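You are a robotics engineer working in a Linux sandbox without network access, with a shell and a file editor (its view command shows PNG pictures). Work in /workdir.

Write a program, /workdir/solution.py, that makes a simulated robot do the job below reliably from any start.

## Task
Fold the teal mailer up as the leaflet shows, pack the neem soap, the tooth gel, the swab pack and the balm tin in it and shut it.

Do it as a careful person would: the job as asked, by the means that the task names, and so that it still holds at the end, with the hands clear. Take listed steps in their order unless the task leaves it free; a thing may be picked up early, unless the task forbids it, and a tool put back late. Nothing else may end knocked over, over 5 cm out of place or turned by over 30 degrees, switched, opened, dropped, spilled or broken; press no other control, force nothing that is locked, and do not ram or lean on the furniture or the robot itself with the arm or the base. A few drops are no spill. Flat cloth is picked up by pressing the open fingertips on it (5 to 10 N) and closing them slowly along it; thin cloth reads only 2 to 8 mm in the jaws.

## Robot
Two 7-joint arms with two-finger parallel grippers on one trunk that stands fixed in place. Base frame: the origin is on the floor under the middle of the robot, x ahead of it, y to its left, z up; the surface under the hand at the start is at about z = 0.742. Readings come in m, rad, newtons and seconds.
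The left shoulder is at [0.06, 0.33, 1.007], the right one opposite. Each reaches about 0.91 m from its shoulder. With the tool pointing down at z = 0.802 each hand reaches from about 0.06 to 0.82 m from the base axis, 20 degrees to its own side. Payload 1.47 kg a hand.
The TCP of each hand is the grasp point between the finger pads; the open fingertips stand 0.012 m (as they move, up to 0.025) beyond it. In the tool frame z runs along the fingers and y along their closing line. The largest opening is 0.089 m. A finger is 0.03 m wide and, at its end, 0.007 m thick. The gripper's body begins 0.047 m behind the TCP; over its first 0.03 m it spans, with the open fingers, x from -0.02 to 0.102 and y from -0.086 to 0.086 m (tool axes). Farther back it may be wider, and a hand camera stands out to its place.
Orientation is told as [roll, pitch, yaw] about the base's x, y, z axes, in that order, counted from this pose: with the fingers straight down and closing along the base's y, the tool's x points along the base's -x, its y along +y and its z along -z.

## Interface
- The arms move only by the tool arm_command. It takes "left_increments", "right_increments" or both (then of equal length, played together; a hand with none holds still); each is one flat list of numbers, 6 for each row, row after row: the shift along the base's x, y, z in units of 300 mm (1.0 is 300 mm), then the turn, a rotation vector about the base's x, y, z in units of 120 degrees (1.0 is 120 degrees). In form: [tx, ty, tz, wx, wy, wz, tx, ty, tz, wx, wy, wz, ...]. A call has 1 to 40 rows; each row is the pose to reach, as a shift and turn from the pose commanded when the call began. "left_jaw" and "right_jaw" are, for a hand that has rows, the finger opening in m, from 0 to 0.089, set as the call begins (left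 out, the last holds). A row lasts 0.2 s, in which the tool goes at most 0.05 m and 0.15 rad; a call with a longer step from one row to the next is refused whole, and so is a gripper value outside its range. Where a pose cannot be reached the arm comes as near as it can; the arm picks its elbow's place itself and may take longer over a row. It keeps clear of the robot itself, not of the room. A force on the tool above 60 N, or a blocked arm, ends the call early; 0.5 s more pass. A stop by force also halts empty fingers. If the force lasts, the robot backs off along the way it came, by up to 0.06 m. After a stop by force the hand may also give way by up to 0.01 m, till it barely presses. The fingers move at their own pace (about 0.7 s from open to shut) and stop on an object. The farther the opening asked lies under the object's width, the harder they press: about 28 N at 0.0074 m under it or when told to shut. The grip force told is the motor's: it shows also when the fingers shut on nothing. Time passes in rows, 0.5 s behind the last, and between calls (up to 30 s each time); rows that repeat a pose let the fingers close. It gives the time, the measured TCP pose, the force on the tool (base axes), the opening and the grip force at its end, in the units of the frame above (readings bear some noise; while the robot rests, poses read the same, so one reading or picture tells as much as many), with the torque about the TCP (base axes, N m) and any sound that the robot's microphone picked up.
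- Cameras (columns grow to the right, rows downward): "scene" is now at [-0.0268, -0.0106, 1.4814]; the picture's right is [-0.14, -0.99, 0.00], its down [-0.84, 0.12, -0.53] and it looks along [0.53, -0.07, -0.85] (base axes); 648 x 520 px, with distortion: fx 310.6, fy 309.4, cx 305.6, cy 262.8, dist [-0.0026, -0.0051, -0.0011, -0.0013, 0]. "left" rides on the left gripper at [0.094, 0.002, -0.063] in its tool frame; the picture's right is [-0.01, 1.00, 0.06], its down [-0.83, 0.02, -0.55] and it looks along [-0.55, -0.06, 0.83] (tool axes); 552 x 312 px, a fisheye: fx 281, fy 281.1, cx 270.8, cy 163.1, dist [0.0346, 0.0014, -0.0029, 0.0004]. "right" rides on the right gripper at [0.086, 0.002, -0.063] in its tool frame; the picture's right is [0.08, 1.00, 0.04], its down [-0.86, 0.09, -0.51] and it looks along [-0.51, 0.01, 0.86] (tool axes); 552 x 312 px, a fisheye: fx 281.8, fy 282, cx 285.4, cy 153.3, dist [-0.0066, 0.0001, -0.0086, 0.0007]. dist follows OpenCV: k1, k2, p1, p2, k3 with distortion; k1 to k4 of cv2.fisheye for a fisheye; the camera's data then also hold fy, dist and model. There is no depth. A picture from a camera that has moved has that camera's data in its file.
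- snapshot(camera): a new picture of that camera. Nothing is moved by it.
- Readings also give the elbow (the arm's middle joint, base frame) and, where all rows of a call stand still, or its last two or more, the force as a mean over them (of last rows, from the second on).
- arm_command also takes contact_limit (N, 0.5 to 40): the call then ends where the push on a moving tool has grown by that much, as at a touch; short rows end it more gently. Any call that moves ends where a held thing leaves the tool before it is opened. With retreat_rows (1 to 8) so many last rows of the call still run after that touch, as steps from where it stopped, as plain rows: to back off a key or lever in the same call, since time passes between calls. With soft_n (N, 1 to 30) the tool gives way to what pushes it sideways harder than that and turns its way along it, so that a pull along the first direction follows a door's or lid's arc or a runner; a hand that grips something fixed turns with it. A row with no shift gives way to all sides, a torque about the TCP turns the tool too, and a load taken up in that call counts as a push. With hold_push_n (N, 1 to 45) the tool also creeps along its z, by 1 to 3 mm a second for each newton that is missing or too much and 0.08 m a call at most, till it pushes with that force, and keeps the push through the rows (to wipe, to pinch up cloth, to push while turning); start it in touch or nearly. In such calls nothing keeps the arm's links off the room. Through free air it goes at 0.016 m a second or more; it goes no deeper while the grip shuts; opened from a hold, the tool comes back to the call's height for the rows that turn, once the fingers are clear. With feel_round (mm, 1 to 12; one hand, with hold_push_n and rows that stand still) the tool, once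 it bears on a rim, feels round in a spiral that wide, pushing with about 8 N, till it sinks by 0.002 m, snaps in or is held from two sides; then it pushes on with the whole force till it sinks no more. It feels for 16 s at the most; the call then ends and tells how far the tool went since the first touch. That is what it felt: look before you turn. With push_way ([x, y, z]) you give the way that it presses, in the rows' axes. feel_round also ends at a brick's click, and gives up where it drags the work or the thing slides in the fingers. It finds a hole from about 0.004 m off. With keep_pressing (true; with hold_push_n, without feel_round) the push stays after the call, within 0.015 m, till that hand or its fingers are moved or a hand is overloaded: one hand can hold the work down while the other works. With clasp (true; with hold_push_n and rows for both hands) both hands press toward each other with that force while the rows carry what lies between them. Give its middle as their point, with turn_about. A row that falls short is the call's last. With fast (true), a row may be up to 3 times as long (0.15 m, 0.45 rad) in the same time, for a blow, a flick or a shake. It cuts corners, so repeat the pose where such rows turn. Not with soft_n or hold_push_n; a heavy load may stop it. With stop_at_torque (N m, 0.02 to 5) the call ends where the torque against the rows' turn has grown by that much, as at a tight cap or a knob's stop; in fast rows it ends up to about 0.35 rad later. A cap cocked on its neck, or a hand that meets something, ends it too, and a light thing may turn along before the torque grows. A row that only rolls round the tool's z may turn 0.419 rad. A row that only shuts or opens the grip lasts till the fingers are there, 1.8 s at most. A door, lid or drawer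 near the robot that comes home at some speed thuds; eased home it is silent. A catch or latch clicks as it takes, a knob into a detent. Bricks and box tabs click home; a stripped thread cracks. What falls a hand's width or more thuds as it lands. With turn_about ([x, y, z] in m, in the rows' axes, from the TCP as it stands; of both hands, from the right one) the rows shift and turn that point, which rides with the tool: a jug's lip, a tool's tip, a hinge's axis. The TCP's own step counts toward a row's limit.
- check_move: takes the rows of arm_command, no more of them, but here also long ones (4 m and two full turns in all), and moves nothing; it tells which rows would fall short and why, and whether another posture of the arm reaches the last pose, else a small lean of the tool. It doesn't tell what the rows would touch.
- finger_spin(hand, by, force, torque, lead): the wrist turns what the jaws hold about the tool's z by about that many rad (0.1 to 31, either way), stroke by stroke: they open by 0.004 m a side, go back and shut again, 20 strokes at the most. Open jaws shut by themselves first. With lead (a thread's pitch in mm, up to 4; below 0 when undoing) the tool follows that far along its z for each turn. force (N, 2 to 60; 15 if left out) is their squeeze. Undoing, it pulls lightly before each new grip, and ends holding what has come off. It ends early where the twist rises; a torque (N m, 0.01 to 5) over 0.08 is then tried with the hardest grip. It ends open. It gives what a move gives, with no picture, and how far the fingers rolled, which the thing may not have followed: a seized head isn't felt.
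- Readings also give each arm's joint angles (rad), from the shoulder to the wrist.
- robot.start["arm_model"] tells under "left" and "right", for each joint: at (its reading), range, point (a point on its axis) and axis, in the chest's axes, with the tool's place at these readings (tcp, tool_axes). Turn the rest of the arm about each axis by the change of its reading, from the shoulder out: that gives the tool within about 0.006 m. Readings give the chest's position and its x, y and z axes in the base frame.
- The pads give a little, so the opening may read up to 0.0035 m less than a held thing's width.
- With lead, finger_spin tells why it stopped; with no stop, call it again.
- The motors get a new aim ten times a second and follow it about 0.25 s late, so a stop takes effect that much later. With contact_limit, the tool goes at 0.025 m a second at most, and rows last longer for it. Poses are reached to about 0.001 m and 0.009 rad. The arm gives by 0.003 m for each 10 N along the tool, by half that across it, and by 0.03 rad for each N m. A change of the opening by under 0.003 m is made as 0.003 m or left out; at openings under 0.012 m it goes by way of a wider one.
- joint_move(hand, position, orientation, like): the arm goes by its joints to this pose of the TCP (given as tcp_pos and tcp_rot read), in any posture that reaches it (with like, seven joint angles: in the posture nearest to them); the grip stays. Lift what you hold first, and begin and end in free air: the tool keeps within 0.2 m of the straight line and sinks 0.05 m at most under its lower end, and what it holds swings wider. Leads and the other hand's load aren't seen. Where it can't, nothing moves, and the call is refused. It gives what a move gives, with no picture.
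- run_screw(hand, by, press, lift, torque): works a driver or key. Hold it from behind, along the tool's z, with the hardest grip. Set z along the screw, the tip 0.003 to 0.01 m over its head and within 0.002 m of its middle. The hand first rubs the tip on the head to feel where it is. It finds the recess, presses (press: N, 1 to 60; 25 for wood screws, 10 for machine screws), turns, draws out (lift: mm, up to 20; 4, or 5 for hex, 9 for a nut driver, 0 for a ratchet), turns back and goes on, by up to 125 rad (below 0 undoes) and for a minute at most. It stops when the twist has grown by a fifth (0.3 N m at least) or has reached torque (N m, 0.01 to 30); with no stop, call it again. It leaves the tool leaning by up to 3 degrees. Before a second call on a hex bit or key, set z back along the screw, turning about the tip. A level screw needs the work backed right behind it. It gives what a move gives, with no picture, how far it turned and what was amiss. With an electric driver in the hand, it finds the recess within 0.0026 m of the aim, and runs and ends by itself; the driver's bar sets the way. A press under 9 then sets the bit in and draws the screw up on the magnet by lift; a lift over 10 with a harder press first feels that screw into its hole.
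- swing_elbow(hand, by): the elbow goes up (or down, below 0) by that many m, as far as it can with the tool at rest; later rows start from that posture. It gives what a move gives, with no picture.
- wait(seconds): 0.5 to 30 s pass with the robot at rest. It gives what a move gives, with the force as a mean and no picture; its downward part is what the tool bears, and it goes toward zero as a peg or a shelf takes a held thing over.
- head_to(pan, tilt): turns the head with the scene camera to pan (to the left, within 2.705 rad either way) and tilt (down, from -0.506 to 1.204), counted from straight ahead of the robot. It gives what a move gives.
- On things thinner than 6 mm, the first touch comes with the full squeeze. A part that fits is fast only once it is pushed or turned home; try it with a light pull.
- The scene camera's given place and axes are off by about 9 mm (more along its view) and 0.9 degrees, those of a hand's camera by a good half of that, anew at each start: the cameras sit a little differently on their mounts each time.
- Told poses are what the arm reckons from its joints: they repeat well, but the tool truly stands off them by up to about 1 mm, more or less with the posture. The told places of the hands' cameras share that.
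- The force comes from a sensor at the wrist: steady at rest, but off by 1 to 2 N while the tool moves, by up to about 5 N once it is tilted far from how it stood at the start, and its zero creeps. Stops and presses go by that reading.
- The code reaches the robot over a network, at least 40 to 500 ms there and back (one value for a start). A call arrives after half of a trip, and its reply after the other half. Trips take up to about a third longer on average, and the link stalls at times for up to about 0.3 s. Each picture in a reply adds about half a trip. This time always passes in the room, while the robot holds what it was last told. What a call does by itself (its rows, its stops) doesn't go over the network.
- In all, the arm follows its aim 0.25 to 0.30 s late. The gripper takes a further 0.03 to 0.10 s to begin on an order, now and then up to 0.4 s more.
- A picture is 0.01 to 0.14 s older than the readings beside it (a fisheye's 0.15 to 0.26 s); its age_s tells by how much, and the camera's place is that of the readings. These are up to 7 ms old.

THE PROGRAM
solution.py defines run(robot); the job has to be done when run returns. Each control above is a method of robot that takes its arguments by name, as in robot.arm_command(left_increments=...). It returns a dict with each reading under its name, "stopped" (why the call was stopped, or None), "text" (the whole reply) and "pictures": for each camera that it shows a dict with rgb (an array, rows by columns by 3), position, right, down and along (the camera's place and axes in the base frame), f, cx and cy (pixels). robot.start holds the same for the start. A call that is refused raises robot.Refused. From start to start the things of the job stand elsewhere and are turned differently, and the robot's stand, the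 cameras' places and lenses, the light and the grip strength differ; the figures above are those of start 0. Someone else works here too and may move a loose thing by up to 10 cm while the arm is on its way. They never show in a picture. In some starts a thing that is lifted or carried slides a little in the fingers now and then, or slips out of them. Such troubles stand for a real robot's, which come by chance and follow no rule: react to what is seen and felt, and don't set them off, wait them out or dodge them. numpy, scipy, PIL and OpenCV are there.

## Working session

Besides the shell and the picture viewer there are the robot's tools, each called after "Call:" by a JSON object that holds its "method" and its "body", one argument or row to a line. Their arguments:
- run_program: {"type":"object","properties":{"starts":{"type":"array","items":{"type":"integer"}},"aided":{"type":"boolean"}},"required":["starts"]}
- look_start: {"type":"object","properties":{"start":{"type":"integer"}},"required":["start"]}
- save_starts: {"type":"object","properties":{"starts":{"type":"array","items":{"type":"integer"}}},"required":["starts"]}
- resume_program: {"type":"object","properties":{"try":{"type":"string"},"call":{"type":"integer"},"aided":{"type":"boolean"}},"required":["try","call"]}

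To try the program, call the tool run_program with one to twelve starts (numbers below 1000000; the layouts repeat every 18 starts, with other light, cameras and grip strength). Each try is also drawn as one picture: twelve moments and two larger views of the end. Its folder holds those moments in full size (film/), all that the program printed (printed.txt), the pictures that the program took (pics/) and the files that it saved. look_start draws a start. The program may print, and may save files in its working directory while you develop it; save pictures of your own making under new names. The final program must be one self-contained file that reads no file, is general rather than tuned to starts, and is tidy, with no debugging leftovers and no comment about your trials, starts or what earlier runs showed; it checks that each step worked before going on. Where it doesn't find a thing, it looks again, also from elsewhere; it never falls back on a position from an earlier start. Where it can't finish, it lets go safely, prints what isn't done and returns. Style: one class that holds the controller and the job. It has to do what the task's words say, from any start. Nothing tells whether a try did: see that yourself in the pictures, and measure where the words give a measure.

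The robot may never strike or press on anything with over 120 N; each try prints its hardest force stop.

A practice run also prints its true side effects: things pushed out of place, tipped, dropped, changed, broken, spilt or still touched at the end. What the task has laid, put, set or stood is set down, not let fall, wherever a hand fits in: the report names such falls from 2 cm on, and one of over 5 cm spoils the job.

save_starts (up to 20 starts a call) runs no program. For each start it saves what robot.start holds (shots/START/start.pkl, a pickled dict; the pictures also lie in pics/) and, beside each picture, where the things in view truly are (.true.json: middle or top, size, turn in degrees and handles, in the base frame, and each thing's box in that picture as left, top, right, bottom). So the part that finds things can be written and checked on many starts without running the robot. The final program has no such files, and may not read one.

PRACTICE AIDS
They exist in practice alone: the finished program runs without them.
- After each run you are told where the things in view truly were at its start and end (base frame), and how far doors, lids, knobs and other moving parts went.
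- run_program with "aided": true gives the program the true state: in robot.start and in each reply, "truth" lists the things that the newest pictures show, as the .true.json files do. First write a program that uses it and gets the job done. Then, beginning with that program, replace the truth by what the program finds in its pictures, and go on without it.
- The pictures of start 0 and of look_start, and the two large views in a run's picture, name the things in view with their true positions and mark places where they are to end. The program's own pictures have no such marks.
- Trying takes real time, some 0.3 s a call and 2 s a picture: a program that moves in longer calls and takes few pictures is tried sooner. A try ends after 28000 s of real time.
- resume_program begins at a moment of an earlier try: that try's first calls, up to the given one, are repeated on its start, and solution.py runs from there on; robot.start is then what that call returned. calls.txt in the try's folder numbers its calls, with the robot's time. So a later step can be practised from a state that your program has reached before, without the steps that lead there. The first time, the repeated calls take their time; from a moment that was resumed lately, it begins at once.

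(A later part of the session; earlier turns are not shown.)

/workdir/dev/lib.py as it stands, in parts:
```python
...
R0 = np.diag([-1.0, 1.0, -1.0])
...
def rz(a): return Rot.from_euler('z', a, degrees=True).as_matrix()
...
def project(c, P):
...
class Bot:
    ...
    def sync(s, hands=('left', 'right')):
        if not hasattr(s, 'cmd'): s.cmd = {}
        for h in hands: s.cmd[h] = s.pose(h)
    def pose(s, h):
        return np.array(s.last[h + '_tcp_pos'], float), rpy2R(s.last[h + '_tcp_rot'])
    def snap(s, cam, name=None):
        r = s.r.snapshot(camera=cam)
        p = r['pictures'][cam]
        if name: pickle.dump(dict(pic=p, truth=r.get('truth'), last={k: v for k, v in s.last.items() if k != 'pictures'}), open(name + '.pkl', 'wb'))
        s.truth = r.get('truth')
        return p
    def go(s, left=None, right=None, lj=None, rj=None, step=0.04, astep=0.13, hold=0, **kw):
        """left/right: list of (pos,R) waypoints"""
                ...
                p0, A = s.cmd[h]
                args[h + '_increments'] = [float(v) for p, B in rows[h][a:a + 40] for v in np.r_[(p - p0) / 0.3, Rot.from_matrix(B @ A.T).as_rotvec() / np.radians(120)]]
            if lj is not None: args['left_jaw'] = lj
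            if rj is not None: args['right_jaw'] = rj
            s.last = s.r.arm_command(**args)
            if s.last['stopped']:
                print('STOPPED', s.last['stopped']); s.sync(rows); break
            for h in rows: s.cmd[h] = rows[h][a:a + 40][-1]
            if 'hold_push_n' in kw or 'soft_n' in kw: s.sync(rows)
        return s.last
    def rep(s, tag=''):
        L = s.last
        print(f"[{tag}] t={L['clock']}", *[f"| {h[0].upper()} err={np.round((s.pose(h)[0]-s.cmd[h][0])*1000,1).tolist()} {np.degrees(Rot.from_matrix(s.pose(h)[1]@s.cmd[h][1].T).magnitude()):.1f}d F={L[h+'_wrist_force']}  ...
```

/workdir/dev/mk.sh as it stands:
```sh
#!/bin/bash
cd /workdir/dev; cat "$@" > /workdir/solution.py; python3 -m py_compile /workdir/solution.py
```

```bash
cd /workdir/runs/002_start0 && ls . pics film; cat calls.txt | cut -c1-250; cut -c1-1500 printed.txt | head -50
```

```text
.:
blank0.pkl
blank1.pkl
blank2.pkl
blank3.pkl
blankall.pkl
calls.txt
film
film.png
grip0_0.pkl
grip0_45.pkl
grip0_89.pkl
grip1_0.pkl
grip1_45.pkl
grip1_89.pkl
leaf.pkl
leaf2.pkl
leaf3.pkl
pics
printed.txt
solution.py

film:
00_0s.png
01_7s.png
02_7s.png
03_13s.png
04_18s.png
05_26s.png
06_26s.png
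07_32s.png
08_40s.png
09_45s.png
10_45s.png
11_46s.png

pics:
000_left.json
000_left.png
000_right.json
000_right.png
000_scene.json
000_scene.png
003_right.json
003_right.png
006_right.json
006_right.png
008_right.json
008_right.png
011_right.json
011_right.png
013_right.json
013_right.png
015_right.json
015_right.png
018_right.json
018_right.png
020_right.json
020_right.png
024_right.json
024_right.png
027_right.json
027_right.png
029_right.json
029_right.png
032_right.json
032_right.png
034_right.json
034_right.png
037_right.json
037_right.png
1 2.7 s arm_command
2 4.3 s arm_command
3 4.6 s snapshot
4 6.5 s arm_command
5 6.8 s snapshot
6 9.8 s arm_command
7 10.1 s snapshot
8 12.6 s arm_command
9 12.9 s snapshot
10 14.7 s arm_command
11 15.0 s snapshot
12 17.4 s arm_command
13 17.7 s snapshot
14 19.4 s arm_command
15 19.8 s snapshot
16 22.2 s arm_command
17 22.5 s snapshot
18 26.5 s arm_command
19 29.8 s arm_command
20 30.1 s snapshot
21 32.5 s arm_command
22 32.7 s snapshot
23 35.1 s arm_command
24 35.4 s snapshot
25 39.8 s arm_command
26 40.1 s snapshot
27 42.5 s arm_command
28 42.7 s snapshot
29 45.1 s arm_command
30 45.4 s snapshot
['Refused', 'start']
[{'name': 'teal mailer', 'centre': [0.463, 0.013, 0.744], 'size': [0.196, 0.105, 0.003], 'yaw': -100.0, 'tilt': 0, 'foot_top_z': [0.742, 0.745]}, {'name': 'neem soap', 'centre': [0.455, -0.401, 0.753], 'size': [0.064, 0.04, 0.021], 'yaw': 117.0, 'tilt': 0, 'foot_top_z': [0.742, 0.764]}, {'name': 'teal mailer inside', 'top': [0.467, 0.012, 0.745], 'size': [0.152, 0.078], 'yaw': -100.0}, {'name': 'tooth gel', 'centre': [0.404, 0.303, 0.753], 'size': [0.087, 0.026, 0.021], 'yaw': -53.0, 'tilt': 0, 'foot_top_z': [0.742, 0.764]}, {'name': 'swab pack', 'centre': [0.54, -0.229, 0.751], 'size': [0.073, 0.034, 0.017], 'yaw':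 -70.0, 'tilt': 0, 'foot_top_z': [0.742, 0.76]}, {'name': 'balm tin', 'centre': [0.566, 0.267, 0.752], 'size': [0.049, 0.049, 0.019], 'yaw': 33.0, 'tilt': 0, 'foot_top_z': [0.742, 0.761]}, {'name': 'teal mailer right wall top', 'centre': [0.438, -0.136, 0.744], 'moves': 'turns', 'axis': [-0.99, 0.17, 0.0], 'pivot': [0.439, -0.133, 0.744], 'now': 0.0, 'shut_open': [90.0, 0.0]}, {'name': 'teal mailer right inner wall', 'centre': [0.434, -0.163, 0.744], 'handles': [[0.431, -0.179, 0.744]], 'moves': 'turns', 'axis': [-0.99, 0.17, 0.0], 'pivot': [0.438, -0.139, 0.744], 'now': 0.0, 'shut_open': [90.0, 0.0]}, {'name': 'teal mailer right outer wall', 'centre': [0.443, -0.109, 0.744], 'moves': 'turns', 'axis': [-0.99, 0.17, 0.0], 'pivot': [0.447, -0.084, 0.744], 'now': 0.0, 'shut_open': [90.0, 0.0]}, {'name': 'teal mailer right back ear', 'centre': [0.518, -0.116, 0.744], '
clock: 2.7
left_tcp_pos: [0.4198, 0.3295, 1.0297]
left_tcp_rot: [0.002, -0.002, 0.0]
left_wrist_force: [0.0, 0.2, 0.1]
left_ft_torque: [-0.02, -0.01, 0.0]
left_gripper_width: 0.0887
left_grip_force: 0.0
left_joint angles: [1.08, -0.668, -0.824, 2.231, -0.48, 1.421, -2.688]
left_elbow: [0.0219, 0.4839, 1.2591]
right_tcp_pos: [0.6007, -0.0011, 0.9704]
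right_tcp_rot: [-0.002, -0.434, -0.003]
right_wrist_force: [-0.1, -0.2, 0.1]
right_ft_torque: [0.0, 0.04, 0.01]
right_gripper_width: 0.0887
right_grip_force: 0.0
right_joint angles: [1.107, 0.356, -0.564, 1.773, -0.089, 0.705, -2.475]
right_elbow: [0.1491, -0.214, 1.2663]
left joints allow a turn about the tool's z of: [1.222, -6.283]
right joints allow a turn about the tool's z of: [6.283, -0.698]
chest position: [-0.0002, -0.0001, 1.007]
chest axes: [[1.0, 0.0, 0.0], [0.0, 1.0, 0.0], [0.0, 0.0, 1.0]]
head pan, tilt: [-0.14, 1.009] dict_keys(['stopped', 'text', 'clock', 'left_tcp_pos', 'left_tcp_rot', 'left_wrist_force', 'left_ft_torque', 'left_gripper_width', 'left_grip_force', 'left_joint angles', 'left_elbow', 'right_tcp_pos', 'right_tcp_rot', 'right_wrist_force', 'right_ft_torque', 'right_gripper_width', 'right_grip_force', 'right_joint angles', 'right_elbow', "left joints allow a turn about the tool's z of", "right joints allow a turn about the tool's z of", 'chest position', 'chest axes', 'head pan, tilt', 'truth', 'pictures']) dict_keys([]) 1.33697509765625
[] t=4.3 | L err=[-0.3, -0.2, -0.3] 0.2d F=[-0.2, 0.0, 0.0] w=88.7 g=0.1 | R err=[0.4, -0.7, 0.5] 0.2d F=[-0.3, -0.8, -0.2] w=88.7 g=0.0
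[] t=6.5 | L err=[-0.2, -0.3, -0.3] 0.2d F=[0.0, 0.1, 0.1] w=88.7 g=0.0 | R err=[-29.1, -38.2, -29.2] 0.2d F=[-0.2, -0.4, 0.2] w=88.7 g=0.0
[] t=9.8 | L err=[-0.1, -0.1, -0.3] 0.2d F=[-0.1, 0.0, 0.1] w=88.7 g=0.1 | R err=[-29.8, -35.6, -29.0] 0.1d F=[-0.4, -0.6, 0.1] w=88.7 g=0.1
[] t=12.6 | L err=[-0.2, -0.1, -0.3] 0.2d F=[-0.2, 0.1, 0.0] w=88.7 g=0.0 | R err=[-28.9, -35.1, -27.3] 0.5d F=[0.6, 0.2, 0.6] w=88.7 g=0.0
[] t=14.7 | L err=[-0.1, -0.1, -0.3] 0.2d F=[-0.3, 0.2, 0.3] w=88.7 g=0.0 | R err=[-27.8, -36.3, -26.8] 0.4d F=[2.1, -1.1, 5.0] w=90.0 g=1.8
[] t=17.4 | L err=[-0.1, -0.1, -0.3] 0.2d F=[-0.1, 0.3, -0.1] w=88.7 g=0.0 | R err=[-28.8, -36.3, -28.9] 0.2d F=[-0.1, 0.1, 0.2] w=88.7 g=0.1
[] t=19.4 | L err=[0.0, 0.0, -0.3] 0.2d F=[0.0, 0.3, -0.1] w=88.7 g=0.0 | R err=[-28.6, -36.4, -29.5] 0.2d F=[0.3, 0.0, -0.3] w=88.7 g=0.0
[] t=22.2 | L err=[-0.2, -0.2, -0.3] 0.2d F=[-0.2, 0.1, -0.1] w=88.7 g=0.0 | R err=[-29.2, -37.1, -28.5] 0.1d F=[-0.1, 0.3, 0.3] w=88.7 g=0.0
[] t=26.5 | L err=[-0.1, 0.0, -0.4] 0.2d F=[0.2, 0.0, 0.2] w=88.7 g=0.1 | R err=[-10.0, -15.4, -27.7] 22.2d F=[-0.4, 0.0, 0.6] w=88.7 g=0.1
[] t=29.8 | L err=[-5.0, 35.5, 24.3] 13.9d F=[0.0, 0.1, 0.2] w=88.7 g=0.0 | R err=[-10.1, -15.8, -27.7] 22.3d F=[-0.7, -0.3, 0.6] w=88.7 g=0.1
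[] t=32.5 | L err=[-4.8, 35.7, 24.9] 14.0d F=[0.0, -0.1, 0.1] w=44.8 g=0.1 | R err=[-10.2, -15.4, -27.7] 22.3d F=[-0.6, -0.1, 0.6] w=88.7 g=0.1
[] t=35.1 | L err=[-4.8, 35.7, 24.9] 14.0d F=[0.1, -0.1, 0.1] w=0.0 g=22.5 | R err=[-10.2, -15.4, -27.7] 22.3d F=[-0.7, -0.3, 0.8] w=88.7 g=0.0
[] t=39.8 | L err=[-4.5, 35.7, 24.0] 13.9d F=[0.1, -0.2, 0.0] w=88.7 g=0.1 | R err=[-10.2, -15.4, -27.7] 22.3d F=[-0.7, -0.1, 0.8] w=88.7 g=0.1
[] t=42.5 | L err=[-4.6, 35.7, 24.0] 13.9d F=[0.2, 0.0, 0.1] w=44.8 g=0.1 | R err=[-10.2, -15.4, -27.7] 22.3d F=[-0.8, -0.1, 0.6] w=88.7 g=0.0
[] t=45.1 | L err=[-4.6, 35.7, 24.0] 13.9d F=[0.1, 0.0, 0.1] w=0.0 g=22.6 | R err=[-10.2, -15.4, -27.7] 22.3d F=[-0.6, -0.1, 0.6] w=88.7 g=0.0
clock: 45.1
left_tcp_pos: [0.4454, 0.1357, 0.894]
left_tcp_rot: [0.004, 0.0, 0.243]
left_wrist_force: [0.1, 0.0, 0.1]
left_mean force: [0.07, -0.08, 0.09]
left_ft_torque: [0.01, 0.02, 0.0]
left_gripper_width: 0.0
left_grip_force: 22.6
left_joint angles: [2.342, -1.634, -1.18, 2.169, -1.396, 1.932, -1.51]
left_elbow: [0.299, 0.507, 1.008]
right_tcp_pos: [0.4398, -0.1154, 0.9923]
```

View /workdir/runs/002_start0/film.png

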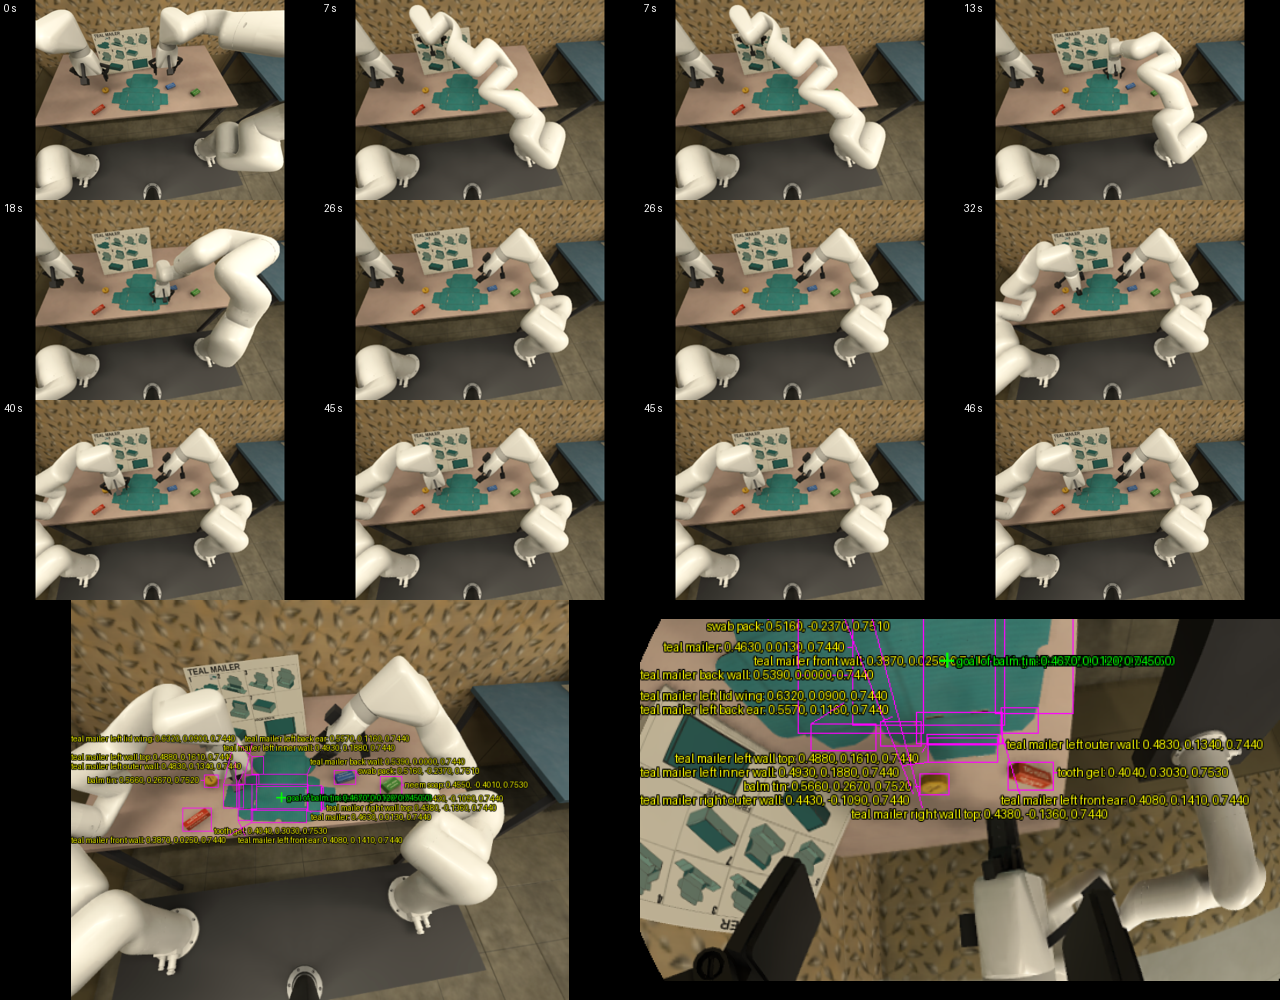

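```bash
cd /workdir && cat > dev/mont.py <<'E'
import sys,cv2,numpy as np,glob,os
# usage: mont.py out cols scale [r] files...
out,cols,sc=sys.argv[1],int(sys.argv[2]),float(sys.argv[3]); fs=sys.argv[4:]
ims=[]
for f in fs:
    im=cv2.imread(f)
    if 'left' in f or 'right' in f: im=im[::-1,::-1]
    im=cv2.resize(im,None,fx=sc,fy=sc,interpolation=cv2.INTER_CUBIC)
    cv2.putText(im,os.path.basename(f)[:-4],(4,16),0,0.5,(0,255,255),1); ims.append(im)
H=max(i.shape[0] for i in ims);W=max(i.shape[1] for i in ims)
ims=[cv2.copyMakeBorder(i,0,H-i.shape[0],0,W-i.shape[1],0) for i in ims]
while len(ims)%cols: ims.append(ims[0]*0)
cv2.imwrite(out,np.vstack([np.hstack(ims[i:i+cols]) for i in range(0,len(ims),cols)]))
E
p=runs/002_start0/pics; python3 dev/mont.py tmp/a.png 2 1.5 $p/003_right.png $p/006_right.png $p/011_right.png $p/013_right.png $p/018_right.png $p/020_right.png;  python3 dev/mont.py tmp/b.png 2 1.5 $p/024_right.png $p/029_right.png $p/032_right.png $p/037_right.png
```

```text
(no output)
```

View /workdir/tmp/a.png

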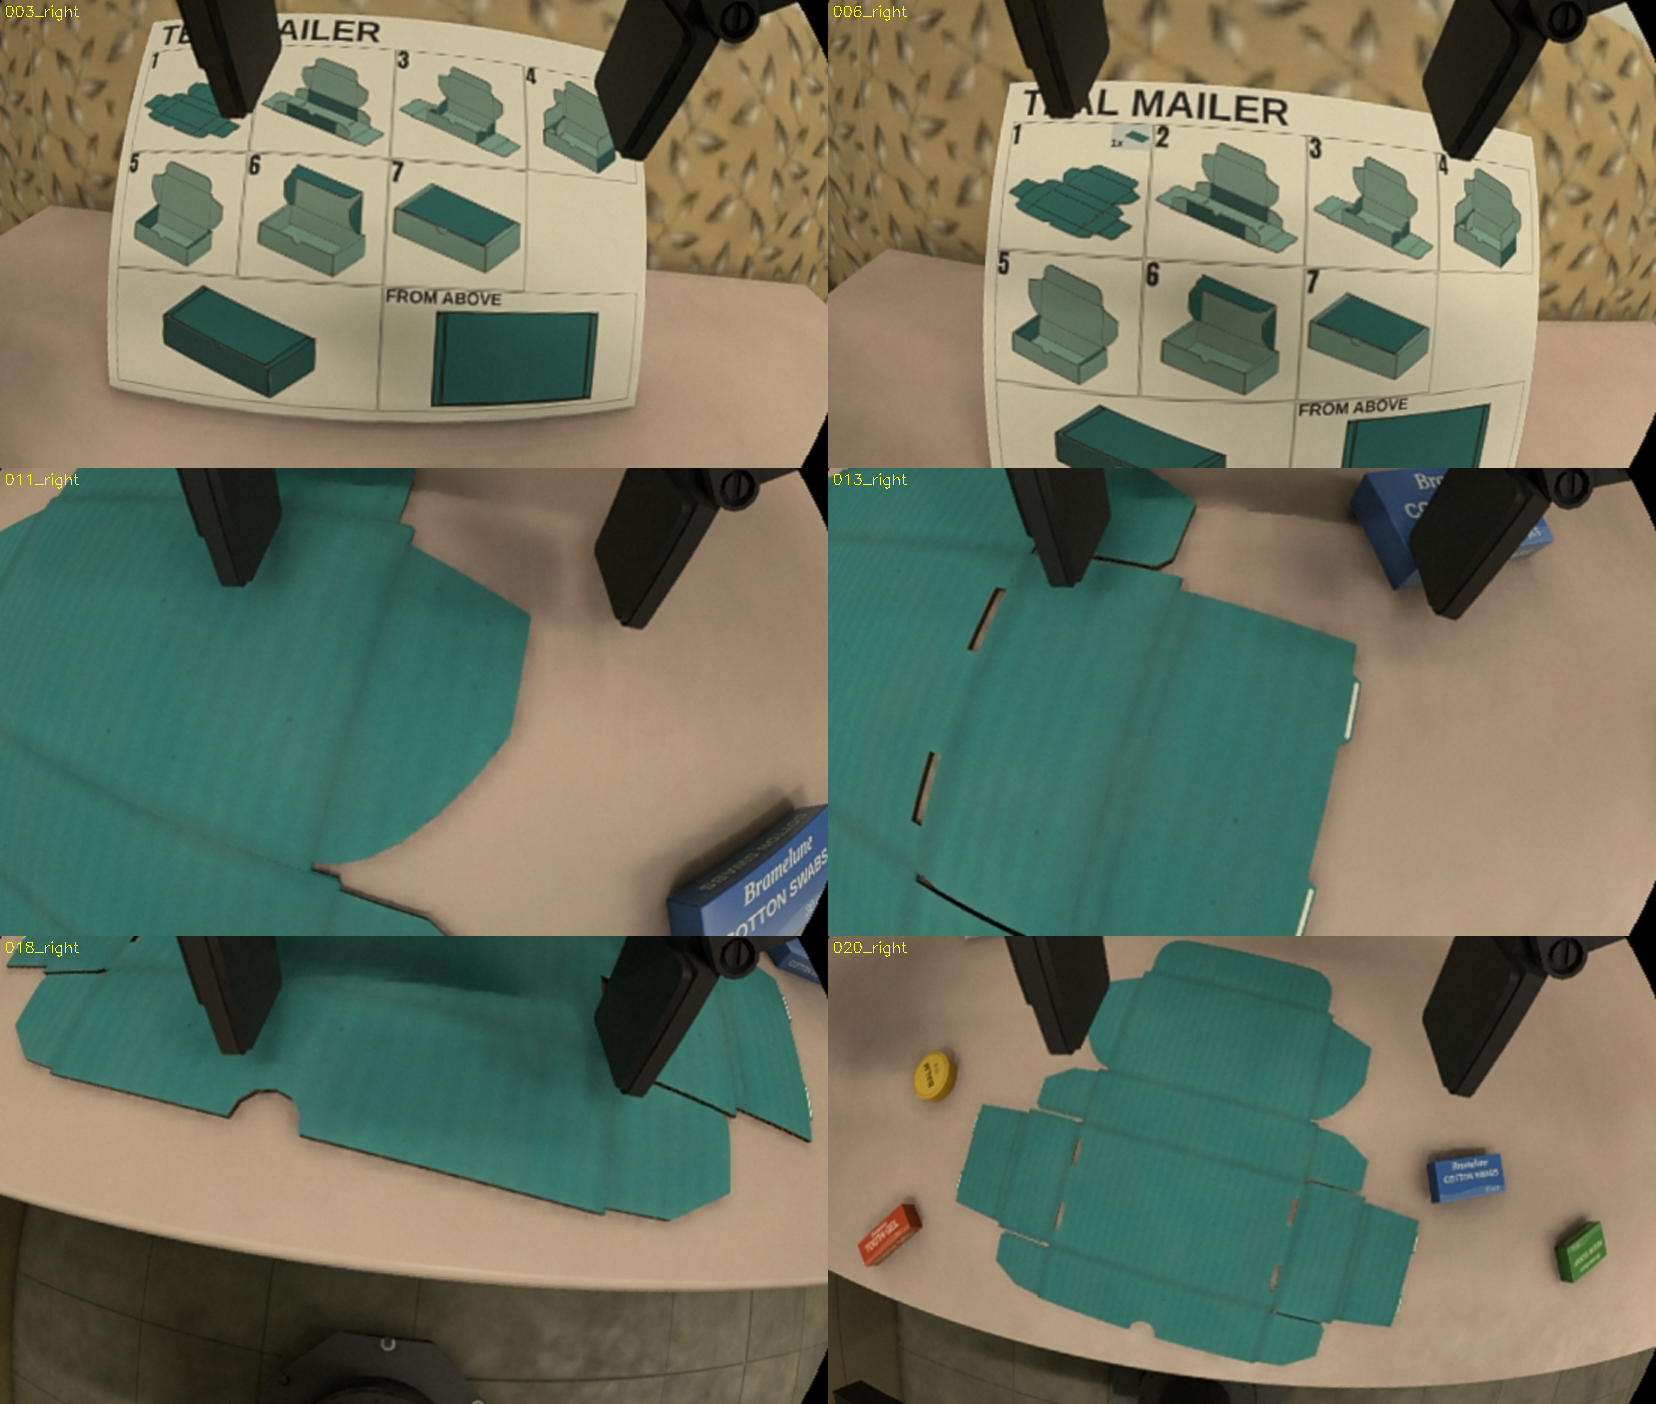

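View /workdir/tmp/b.png

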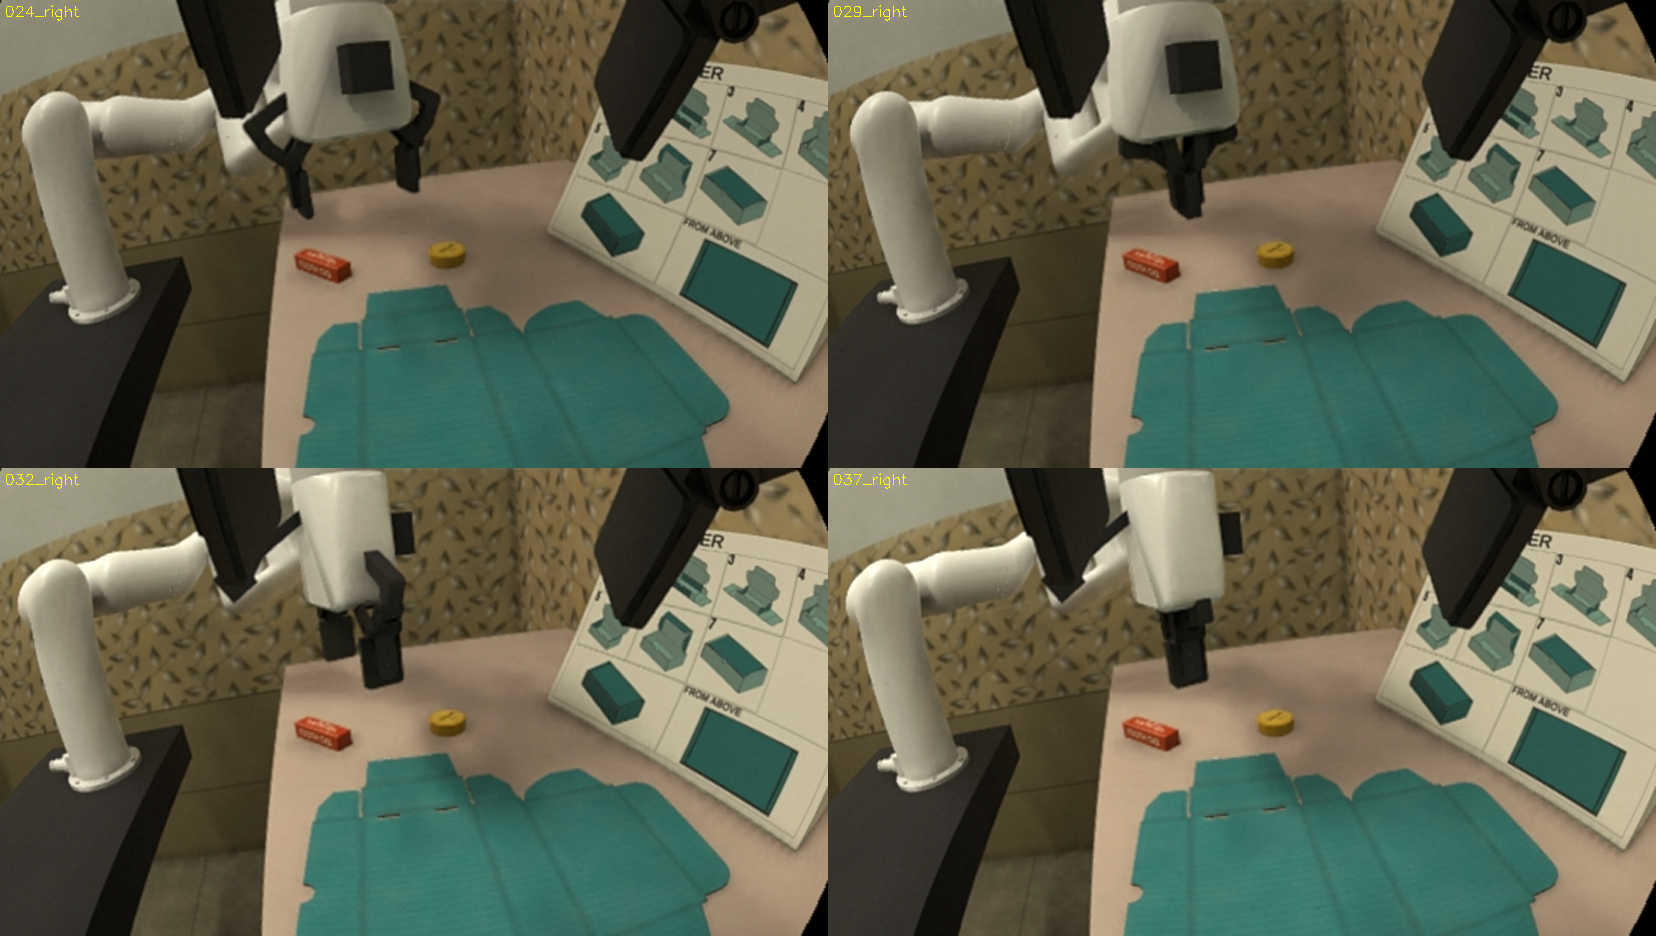

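```bash
cd /workdir && python3 - <<'E'
import sys; sys.path.insert(0,'/workdir/dev')
from lib import *
def rect(c,u0,u1,v0,v1,s):
    U,V=np.meshgrid(np.arange(u0,u1,1/s),np.arange(v1,v0,-1/s))
    P=np.stack([U,V,U*0],-1)/1000@rz(-99.6).T+[0.463,0.0128,0.7453]
    m=project(c,P).astype(np.float32)
    im=cv2.remap(c['rgb'][...,::-1],m[...,0],m[...,1],cv2.INTER_CUBIC).copy()
    for u in range(-300,300,20):
        x=int((u-u0)*s); 
        if 0<=x<im.shape[1]: im[::4,x]=255; cv2.putText(im,str(u),(x,12),0,0.4,(0,0,255))
    for v in range(-300,300,20):
        y=int((v1-v)*s)
        if 0<=y<im.shape[0]: im[y,::4]=255; cv2.putText(im,str(v),(0,y),0,0.4,(0,0,255))
    return im
c=pickle.load(open('runs/002_start0/blankall.pkl','rb'))['pic']
cv2.imwrite('tmp/a.png',rect(c,-220,220,-120,260,3))
E
```

```text
(no output)
```

View /workdir/tmp/a.png

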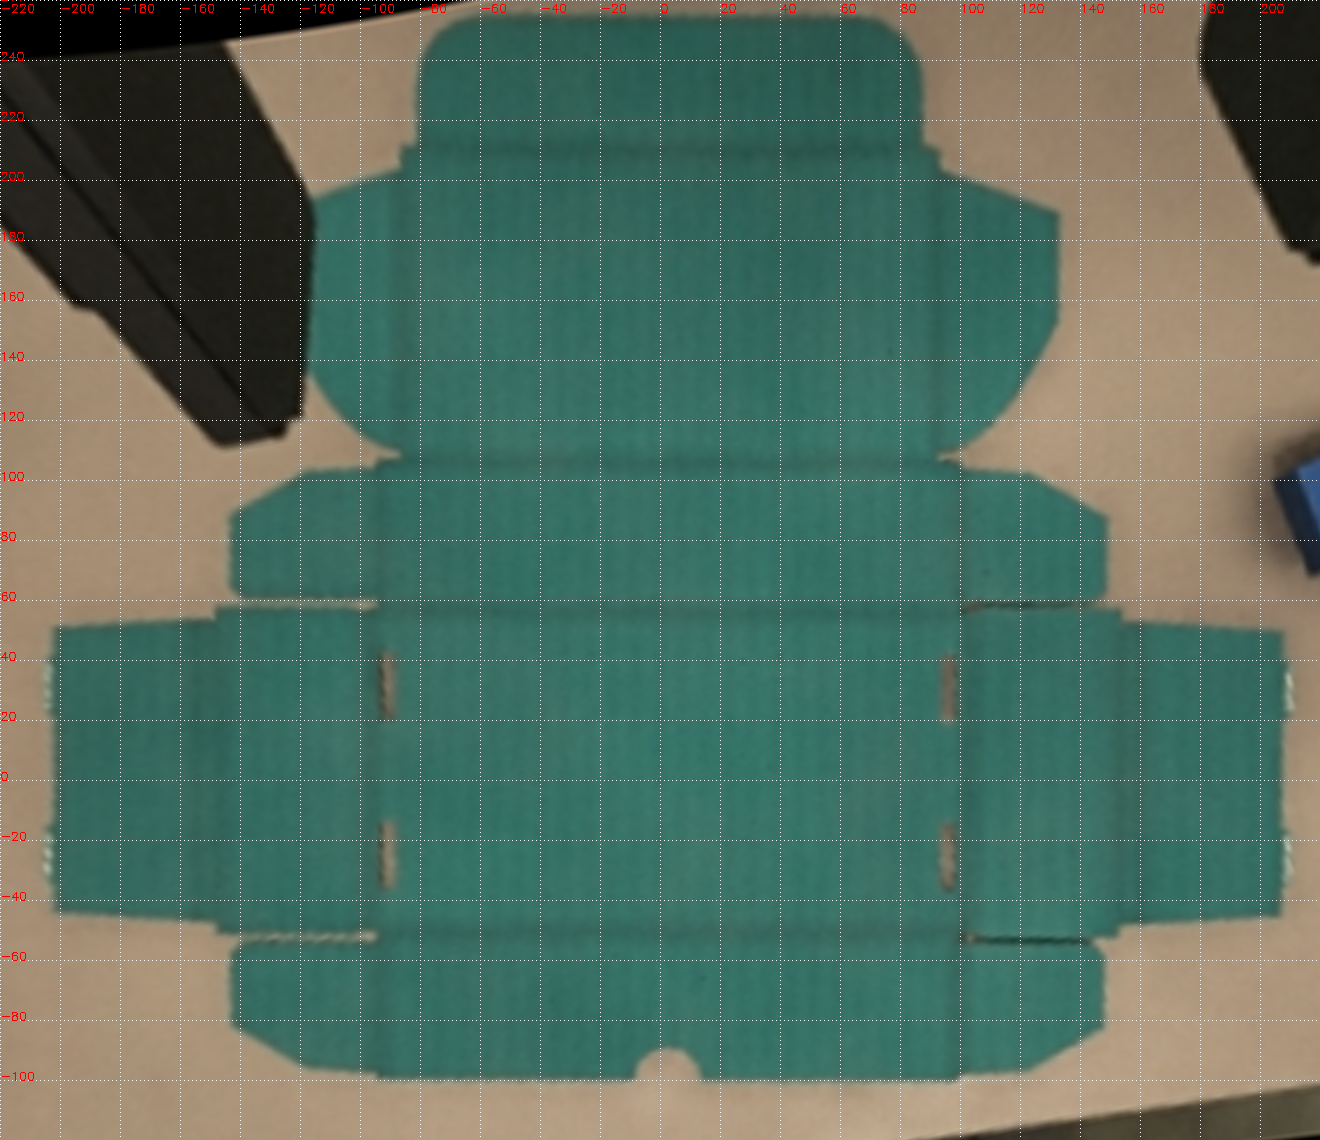

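```bash
cd /workdir && python3 - <<'E'
s=open('dev/lib.py').read()
s=s.replace("""            if 'hold_push_n' in kw or 'soft_n' in kw: s.sync(rows)
""","""            if 'hold_push_n' in kw or 'soft_n' in kw: s.sync(rows)
            ex = [l for l in s.last['text'].splitlines() if not l.startswith(('clock', 'left_', 'right_', 'chest', 'head', 'left joints', 'right joints'))]
            if ex: print('   TEXT', ex)
            for h in rows:
                e = np.linalg.norm(s.pose(h)[0] - s.cmd[h][0]); a = Rot.from_matrix(s.pose(h)[1] @ s.cmd[h][1].T).magnitude()
                if e > 0.003 + 0.0004 * np.linalg.norm(s.last[h + '_wrist_force']) or a > 0.06:
                    print('   SHORT', h, round(e * 1000, 1), round(a, 3), s.last[h + '_joint angles']); s.sync([h])
""")
s+='''
def tipz(w): return -29.9 + np.sqrt(55.0 ** 2 - (w / 2 - 9.0) ** 2)
SH = {'front wall': 'FW', 'back wall': 'BW', 'lid': 'LID', 'tuck flap': 'TUCK', 'front ear': 'fe', 'back ear': 'be', 'outer wall': 'ow', 'wall top': 'wt', 'inner wall': 'iw', 'lid wing': 'wg'}
class Exp(Bot):
    def frame(s, c, yaw, z):
        s.c = np.array([c[0], c[1], z]); s.Rm = rz(yaw); s.yaw = yaw
    def frame_truth(s, z):
        m = [t for t in s.last['truth'] if t['name'] == 'teal mailer'][0]
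        s.frame(m['centre'], m['yaw'], z)
    def P(s, u, v, z, yaw=0, lu=0, lv=0, w=0, ref=(0, 0, 0)):
        """tip point (mm, mailer frame); lu/lv lean the hand's top toward +u/+v"""
        R = s.Rm @ Rot.from_rotvec(np.radians([-lv, lu, 0])).as_matrix() @ rz(90 + yaw) @ R0
        return s.c + s.Rm @ np.array([u, v, z]) / 1000 - R @ (np.array(ref) + [0, 0, tipz(w)]) / 1000, R
    def tip(s, h):
        p, R = s.pose(h)
        return s.Rm.T @ (p - s.c) * 1000 + s.Rm.T @ R @ [0, 0, tipz(s.last[h + '_gripper_width'] * 1000)]
    def st(s, tag=''):
        L = s.last; o = f'[{tag}] t={L["clock"]}'
        for h in ('left', 'right'):
            F = s.Rm.T @ np.array(L.get(h + '_mean force', L[h + '_wrist_force']))
            o += f' {h[0].upper()}{np.round(s.tip(h),1).tolist()} F{np.round(F,1).tolist()} w{L[h+"_gripper_width"]*1000:.1f}'
        print(o.replace(', ', ','), s.ang(L.get('truth')))
    def ang(s, T):
        o = []; m = ''
        for t in T or []:
            n = t['name']
            if n == 'teal mailer':
                m = f"M{np.round(s.Rm.T@(np.array(t['centre'])-s.c)*1000).astype(int).tolist()} y{t['yaw']-s.yaw:.0f} t{t['tilt']} "
            if 'now' in t:
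                n = n[12:]; k = ''
                if n.startswith(('left', 'right')): k = n[0].upper(); n = n.split(' ', 1)[1]
                if abs(t['now']) > 0.5: o.append(f"{k}{SH[n]}={t['now']:.0f}")
        return m + ' '.join(sorted(o))
    def look(s, cam, name=None):
        p = s.snap(cam, name); print('   look', cam, s.ang(s.truth)); return p
'''
open('dev/lib.py','w').write(s)
E
cat > dev/e2.py <<'E'
def run(robot):
    b = Exp(robot); b.frame([0.463, 0.0128], -99.6, 0.7423); P = b.P
    b.go(left=P(-70, 20, 60, lu=-25), right=P(50, -125, 60), lj=0.0, rj=0.0); b.st()
    for z in (10, 6, 5, 4, 3):
        b.go(left=P(-70, 20, z, lu=-25), hold=2); b.st('L')
    for z in (5, 1, 0, -1, 0.7):
        b.go(right=P(50, -125, z), hold=2); b.st('R')
    b.look('right')
    for v in (-104, -103, -102, -101.5, -101):
        b.go(right=P(50, v, 0.7, ref=(-15, 0, 0)), hold=2); b.st('push')
    for a in range(5, 65, 10):
        r = np.radians(a)
        b.go(right=P(50, -52.4 - 48.8 * np.cos(r), 0.7 + 47 * np.sin(r), ref=(-15, 0, 0)), hold=2); b.st(f'arc{a}')
    b.look('right')
    for a in (60, 90, 110, 130, 150):
        r = np.radians(a)
        z = 25
        b.go(right=P(50, -52.4 - 25 / np.tan(r) - 1.5 / np.sin(r), 26.5, ref=(-15, 0, 0)), hold=2, step=0.01); b.st(f'bend{a}')
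        b.go(right=P(50, -110, 26.5, ref=(-15, 0, 0)), hold=2, step=0.01); b.st(f'free')
    b.look('right')
    for k in range(3):
        b.last = robot.wait(seconds=10); b.st('wait')
    print(b.last['text'])
E
dev/mk.sh lib.py e2.py
```

```text
(no output)
```

Call:
{"method": "run_program", "body": {
  "starts": [0],
  "aided": true
}}

```text
start 0: the program ran to its end; ended at 93 s after 38 calls; force stops 0; side effects: parcel is still touched; picture: runs/003_start0/film.png
truly, at the start (base frame, m): teal mailer middle [0.463, 0.013, 0.744], turned -100.0 degrees; neem soap middle [0.455, -0.401, 0.753], turned 117.0 degrees; teal mailer inside top [0.467, 0.012, 0.745], turned -100.0 degrees; tooth gel middle [0.404, 0.303, 0.753], turned -53.0 degrees; swab pack middle [0.54, -0.229, 0.751], turned -70.0 degrees; balm tin middle [0.566, 0.267, 0.752], turned 33.0 degrees; teal mailer right wall top middle [0.438, -0.136, 0.744], turned to 0.0 degrees (shut 90.0, open 0.0); teal mailer right inner wall middle [0.434, -0.163, 0.744], turned to 0.0 degrees (shut 90.0, open 0.0); teal mailer right outer wall middle [0.443, -0.109, 0.744], turned to 0.0 degrees (shut 90.0, open 0.0); teal mailer right back ear middle [0.518, -0.116, 0.744], turned to 0.0 degrees (shut 90.0, open 0.0); teal mailer right front ear middle [0.369, -0.091, 0.744], turned to -0.0 degrees (shut 90.0, open 0.0); teal mailer left front ear middle [0.408, 0.141, 0.744], turned to -0.0 degrees (shut 90.0, open 0.0); teal mailer left inner wall middle [0.493, 0.188, 0.744], turned to 0.0 degrees (shut 90.0, open 0.0); teal mailer left wall top middle [0.488, 0.161, 0.744], turned to 0.0 degrees (shut 90.0, open 0.0); teal mailer left outer wall middle [0.483, 0.134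, 0.744], turned to 0.0 degrees (shut 90.0, open 0.0); teal mailer right lid wing middle [0.597, -0.116, 0.744], turned to 0.0 degrees (shut 90.0, open 0.0)
truly, at the end (base frame, m): teal mailer middle [0.463, 0.013, 0.744], turned -100.0 degrees; neem soap middle [0.455, -0.401, 0.753], turned 117.0 degrees; teal mailer inside top [0.467, 0.012, 0.745], turned -100.0 degrees; tooth gel middle [0.404, 0.303, 0.753], turned -53.0 degrees; swab pack middle [0.54, -0.229, 0.751], turned -70.0 degrees; balm tin middle [0.566, 0.267, 0.752], turned 33.0 degrees; teal mailer left outer wall middle [0.483, 0.134, 0.744], turned to 0.0 degrees (shut 90.0, open 0.0); teal mailer left back ear middle [0.557, 0.116, 0.744], turned to 0.0 degrees (shut 90.0, open 0.0); teal mailer left wall top middle [0.488, 0.161, 0.744], turned to -0.0 degrees (shut 90.0, open 0.0); teal mailer front wall middle [0.387, 0.025, 0.744], turned to -0.0 degrees (shut 90.0, open 0.0); teal mailer right front ear middle [0.369, -0.091, 0.744], turned to -0.0 degrees (shut 90.0, open 0.0); teal mailer back wall middle [0.539, 0.0, 0.744], turned to 0.0 degrees (shut 90.0, open 0.0); teal mailer left inner wall middle [0.493, 0.188, 0.744], turned to -0.0 degrees (shut 90.0, open 0.0); teal mailer left front ear middle [0.408, 0.141, 0.744], turned to 0.0 degrees (shut 90.0, open 0.0); teal mailer left lid wing middle [0.632, 0.09, 0.744], turned to 0.0 degrees (shut 90.0, open 0.0); teal mailer right outer wall middle [0.443, -0.109, 0.744], turned to -0.0 degrees (shut 90.0, open 0.0)
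truly, parts that move: teal mailer right wall top turns from 90 (shut) to 0 (open) degrees: 0 at the start, 0 to 0 on the way, 0 at the end; teal mailer right inner wall turns from 90 (shut) to 0 (open) degrees: 0 at the start, 0 to 0 on the way, 0 at the end; teal mailer right outer wall turns from 90 (shut) to 0 (open) degrees: 0 at the start, 0 to 0 on the way, -0 at the end; teal mailer right back ear turns from 90 (shut) to 0 (open) degrees: 0 at the start, 0 to 0 on the way, 0 at the end; teal mailer right front ear turns from 90 (shut) to 0 (open) degrees: -0 at the start, -0 to -0 on the way, -0 at the end; teal mailer left front ear turns from 90 (shut) to 0 (open) degrees: -0 at the start, -0 to -0 on the way, 0 at the end; teal mailer left inner wall turns from 90 (shut) to 0 (open) degrees: 0 at the start, 0 to 0 on the way, -0 at the end; teal mailer left wall top turns from 90 (shut) to 0 (open) degrees: 0 at the start, 0 to 0 on the way, -0 at the end
 L[-69.6,19.9,4.5] F[-0.2,-0.6,5.0] w0.0 R[50.4,-95.1,39.2] F[-0.2,-0.0,-0.1] w0.0 M[0, 0, 2] y-0 t0 
   look right M[0, 0, 2] y-0 t0 
[bend60] t=35.5 L[-69.6,19.9,4.5] F[-0.2,-0.6,5.0] w0.0 R[50.1,-83.9,26.7] F[-0.1,-0.2,0.0] w0.0 M[0, 0, 2] y-0 t0 
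[free] t=37.7 L[-69.6,19.9,4.5] F[-0.1,-0.5,4.9] w0.0 R[50.2,-125.3,26.5] F[0.3,-0.1,-0.1] w0.0 M[0, 0, 2] y-0 t0 
[bend90] t=40.1 L[-69.6,19.9,4.5] F[-0.0,-0.5,5.0] w0.0 R[50.1,-69.0,26.3] F[-0.1,-0.0,0.2] w0.0 M[0, 0, 2] y-0 t0 
[free] t=42.6 L[-69.6,19.9,4.5] F[-0.1,-0.5,4.9] w0.0 R[49.9,-124.6,27.0] F[0.2,0.1,-0.0] w0.0 M[0, 0, 2] y-0 t0 
[bend110] t=45.2 L[-69.6,19.9,4.5] F[-0.1,-0.4,5.0] w0.0 R[50.4,-59.2,26.5] F[0.0,0.2,0.2] w0.0 M[0, 0, 2] y-0 t0 
[free] t=47.8 L[-69.6,19.9,4.5] F[-0.1,-0.4,4.9] w0.0 R[50.6,-124.8,26.9] F[0.2,0.0,-0.0] w0.0 M[0, 0, 2] y-0 t0 
[bend130] t=50.7 L[-69.6,19.9,4.5] F[-0.1,-0.4,4.9] w0.0 R[50.3,-48.3,26.8] F[0.1,0.0,0.1] w0.0 M[0, 0, 2] y-0 t0 
[free] t=53.5 L[-69.6,19.9,4.5] F[-0.2,-0.4,4.9] w0.0 R[50.1,-125.1,26.7] F[0.0,-0.1,0.1] w0.0 M[0, 0, 2] y-0 t0 
[bend150] t=56.7 L[-69.6,19.9,4.5] F[-0.0,-0.4,4.9] w0.0 R[50.6,-27.2,26.5] F[-0.0,0.1,-0.0] w0.0 M[0, 0, 2] y-0 t0 
[free] t=60.0 L[-69.6,19.9,4.5] F[-0.1,-0.3,4.8] w0.0 R[50.2,-125.2,26.9] F[0.1,-0.0,-0.1] w0.0 M[0, 0, 2] y-0 t0 
   look right M[0, 0, 2] y-0 t0 
[wait] t=71.2 L[-69.6,19.9,4.5] F[-0.1,-0.3,4.8] w0.0 R[50.2,-125.0,26.9] F[0.0,0.2,-0.2] w0.0 M[0, 0, 2] y-0 t0 
[wait] t=82.0 L[-69.6,20.0,4.5] F[-0.1,-0.2,4.8] w0.0 R[50.2,-125.0,26.9] F[0.0,0.2,-0.2] w0.0 M[0, 0, 2] y-0 t0 
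[wait] t=92.8 L[-69.6,20.0,4.5] F[-0.1,-0.2,4.8] w0.0 R[50.2,-125.0,26.9] F[0.0,0.2,-0.2] w0.0 M[0, 0, 2] y-0 t0 
clock: 92.8
left_tcp_pos: [0.4961, 0.0882, 0.7689]
left_tcp_rot: [-0.433, 0.0, -0.169]
left_wrist_force: [-0.2, 0.1, 4.7]
left_mean force: [-0.17, 0.11, 4.76]
left_ft_torque: [0.0, 0.01, -0.02]
left_gripper_width: 0.0
left_grip_force: 22.6
left_joint angles: [2.475, -0.775, -2.117, 2.206, -0.452, 0.494, -2.712]
left_elbow: [0.264, 0.4332, 1.1968]
right_tcp_pos: [0.3314, -0.0159, 0.7936]
right_tcp_rot: [0.0, 0.002, -0.166]
right_wrist_force: [0.3, -0.2, -0.1]
right_mean force: [0.21, -0.06, -0.17]
right_ft_torque: [0.04, 0.03, 0.0]
right_gripper_width: 0.0
right_grip_force: 22.7
right_joint angles: [1.258, 0.15, -0.393, 2.445, 0.112, 0.562, -2.201]
right_elbow: [0.1068, -0.2489, 1.2889]
chest position: [-0.0003, -0.0001, 1.007]
chest axes: [[1.0, 0.0, 0.0001], [0.0, 1.0, 0.0], [-0.0001, 0.0, 1.0]]
head pan, tilt: [-0.14, 1.009]
```

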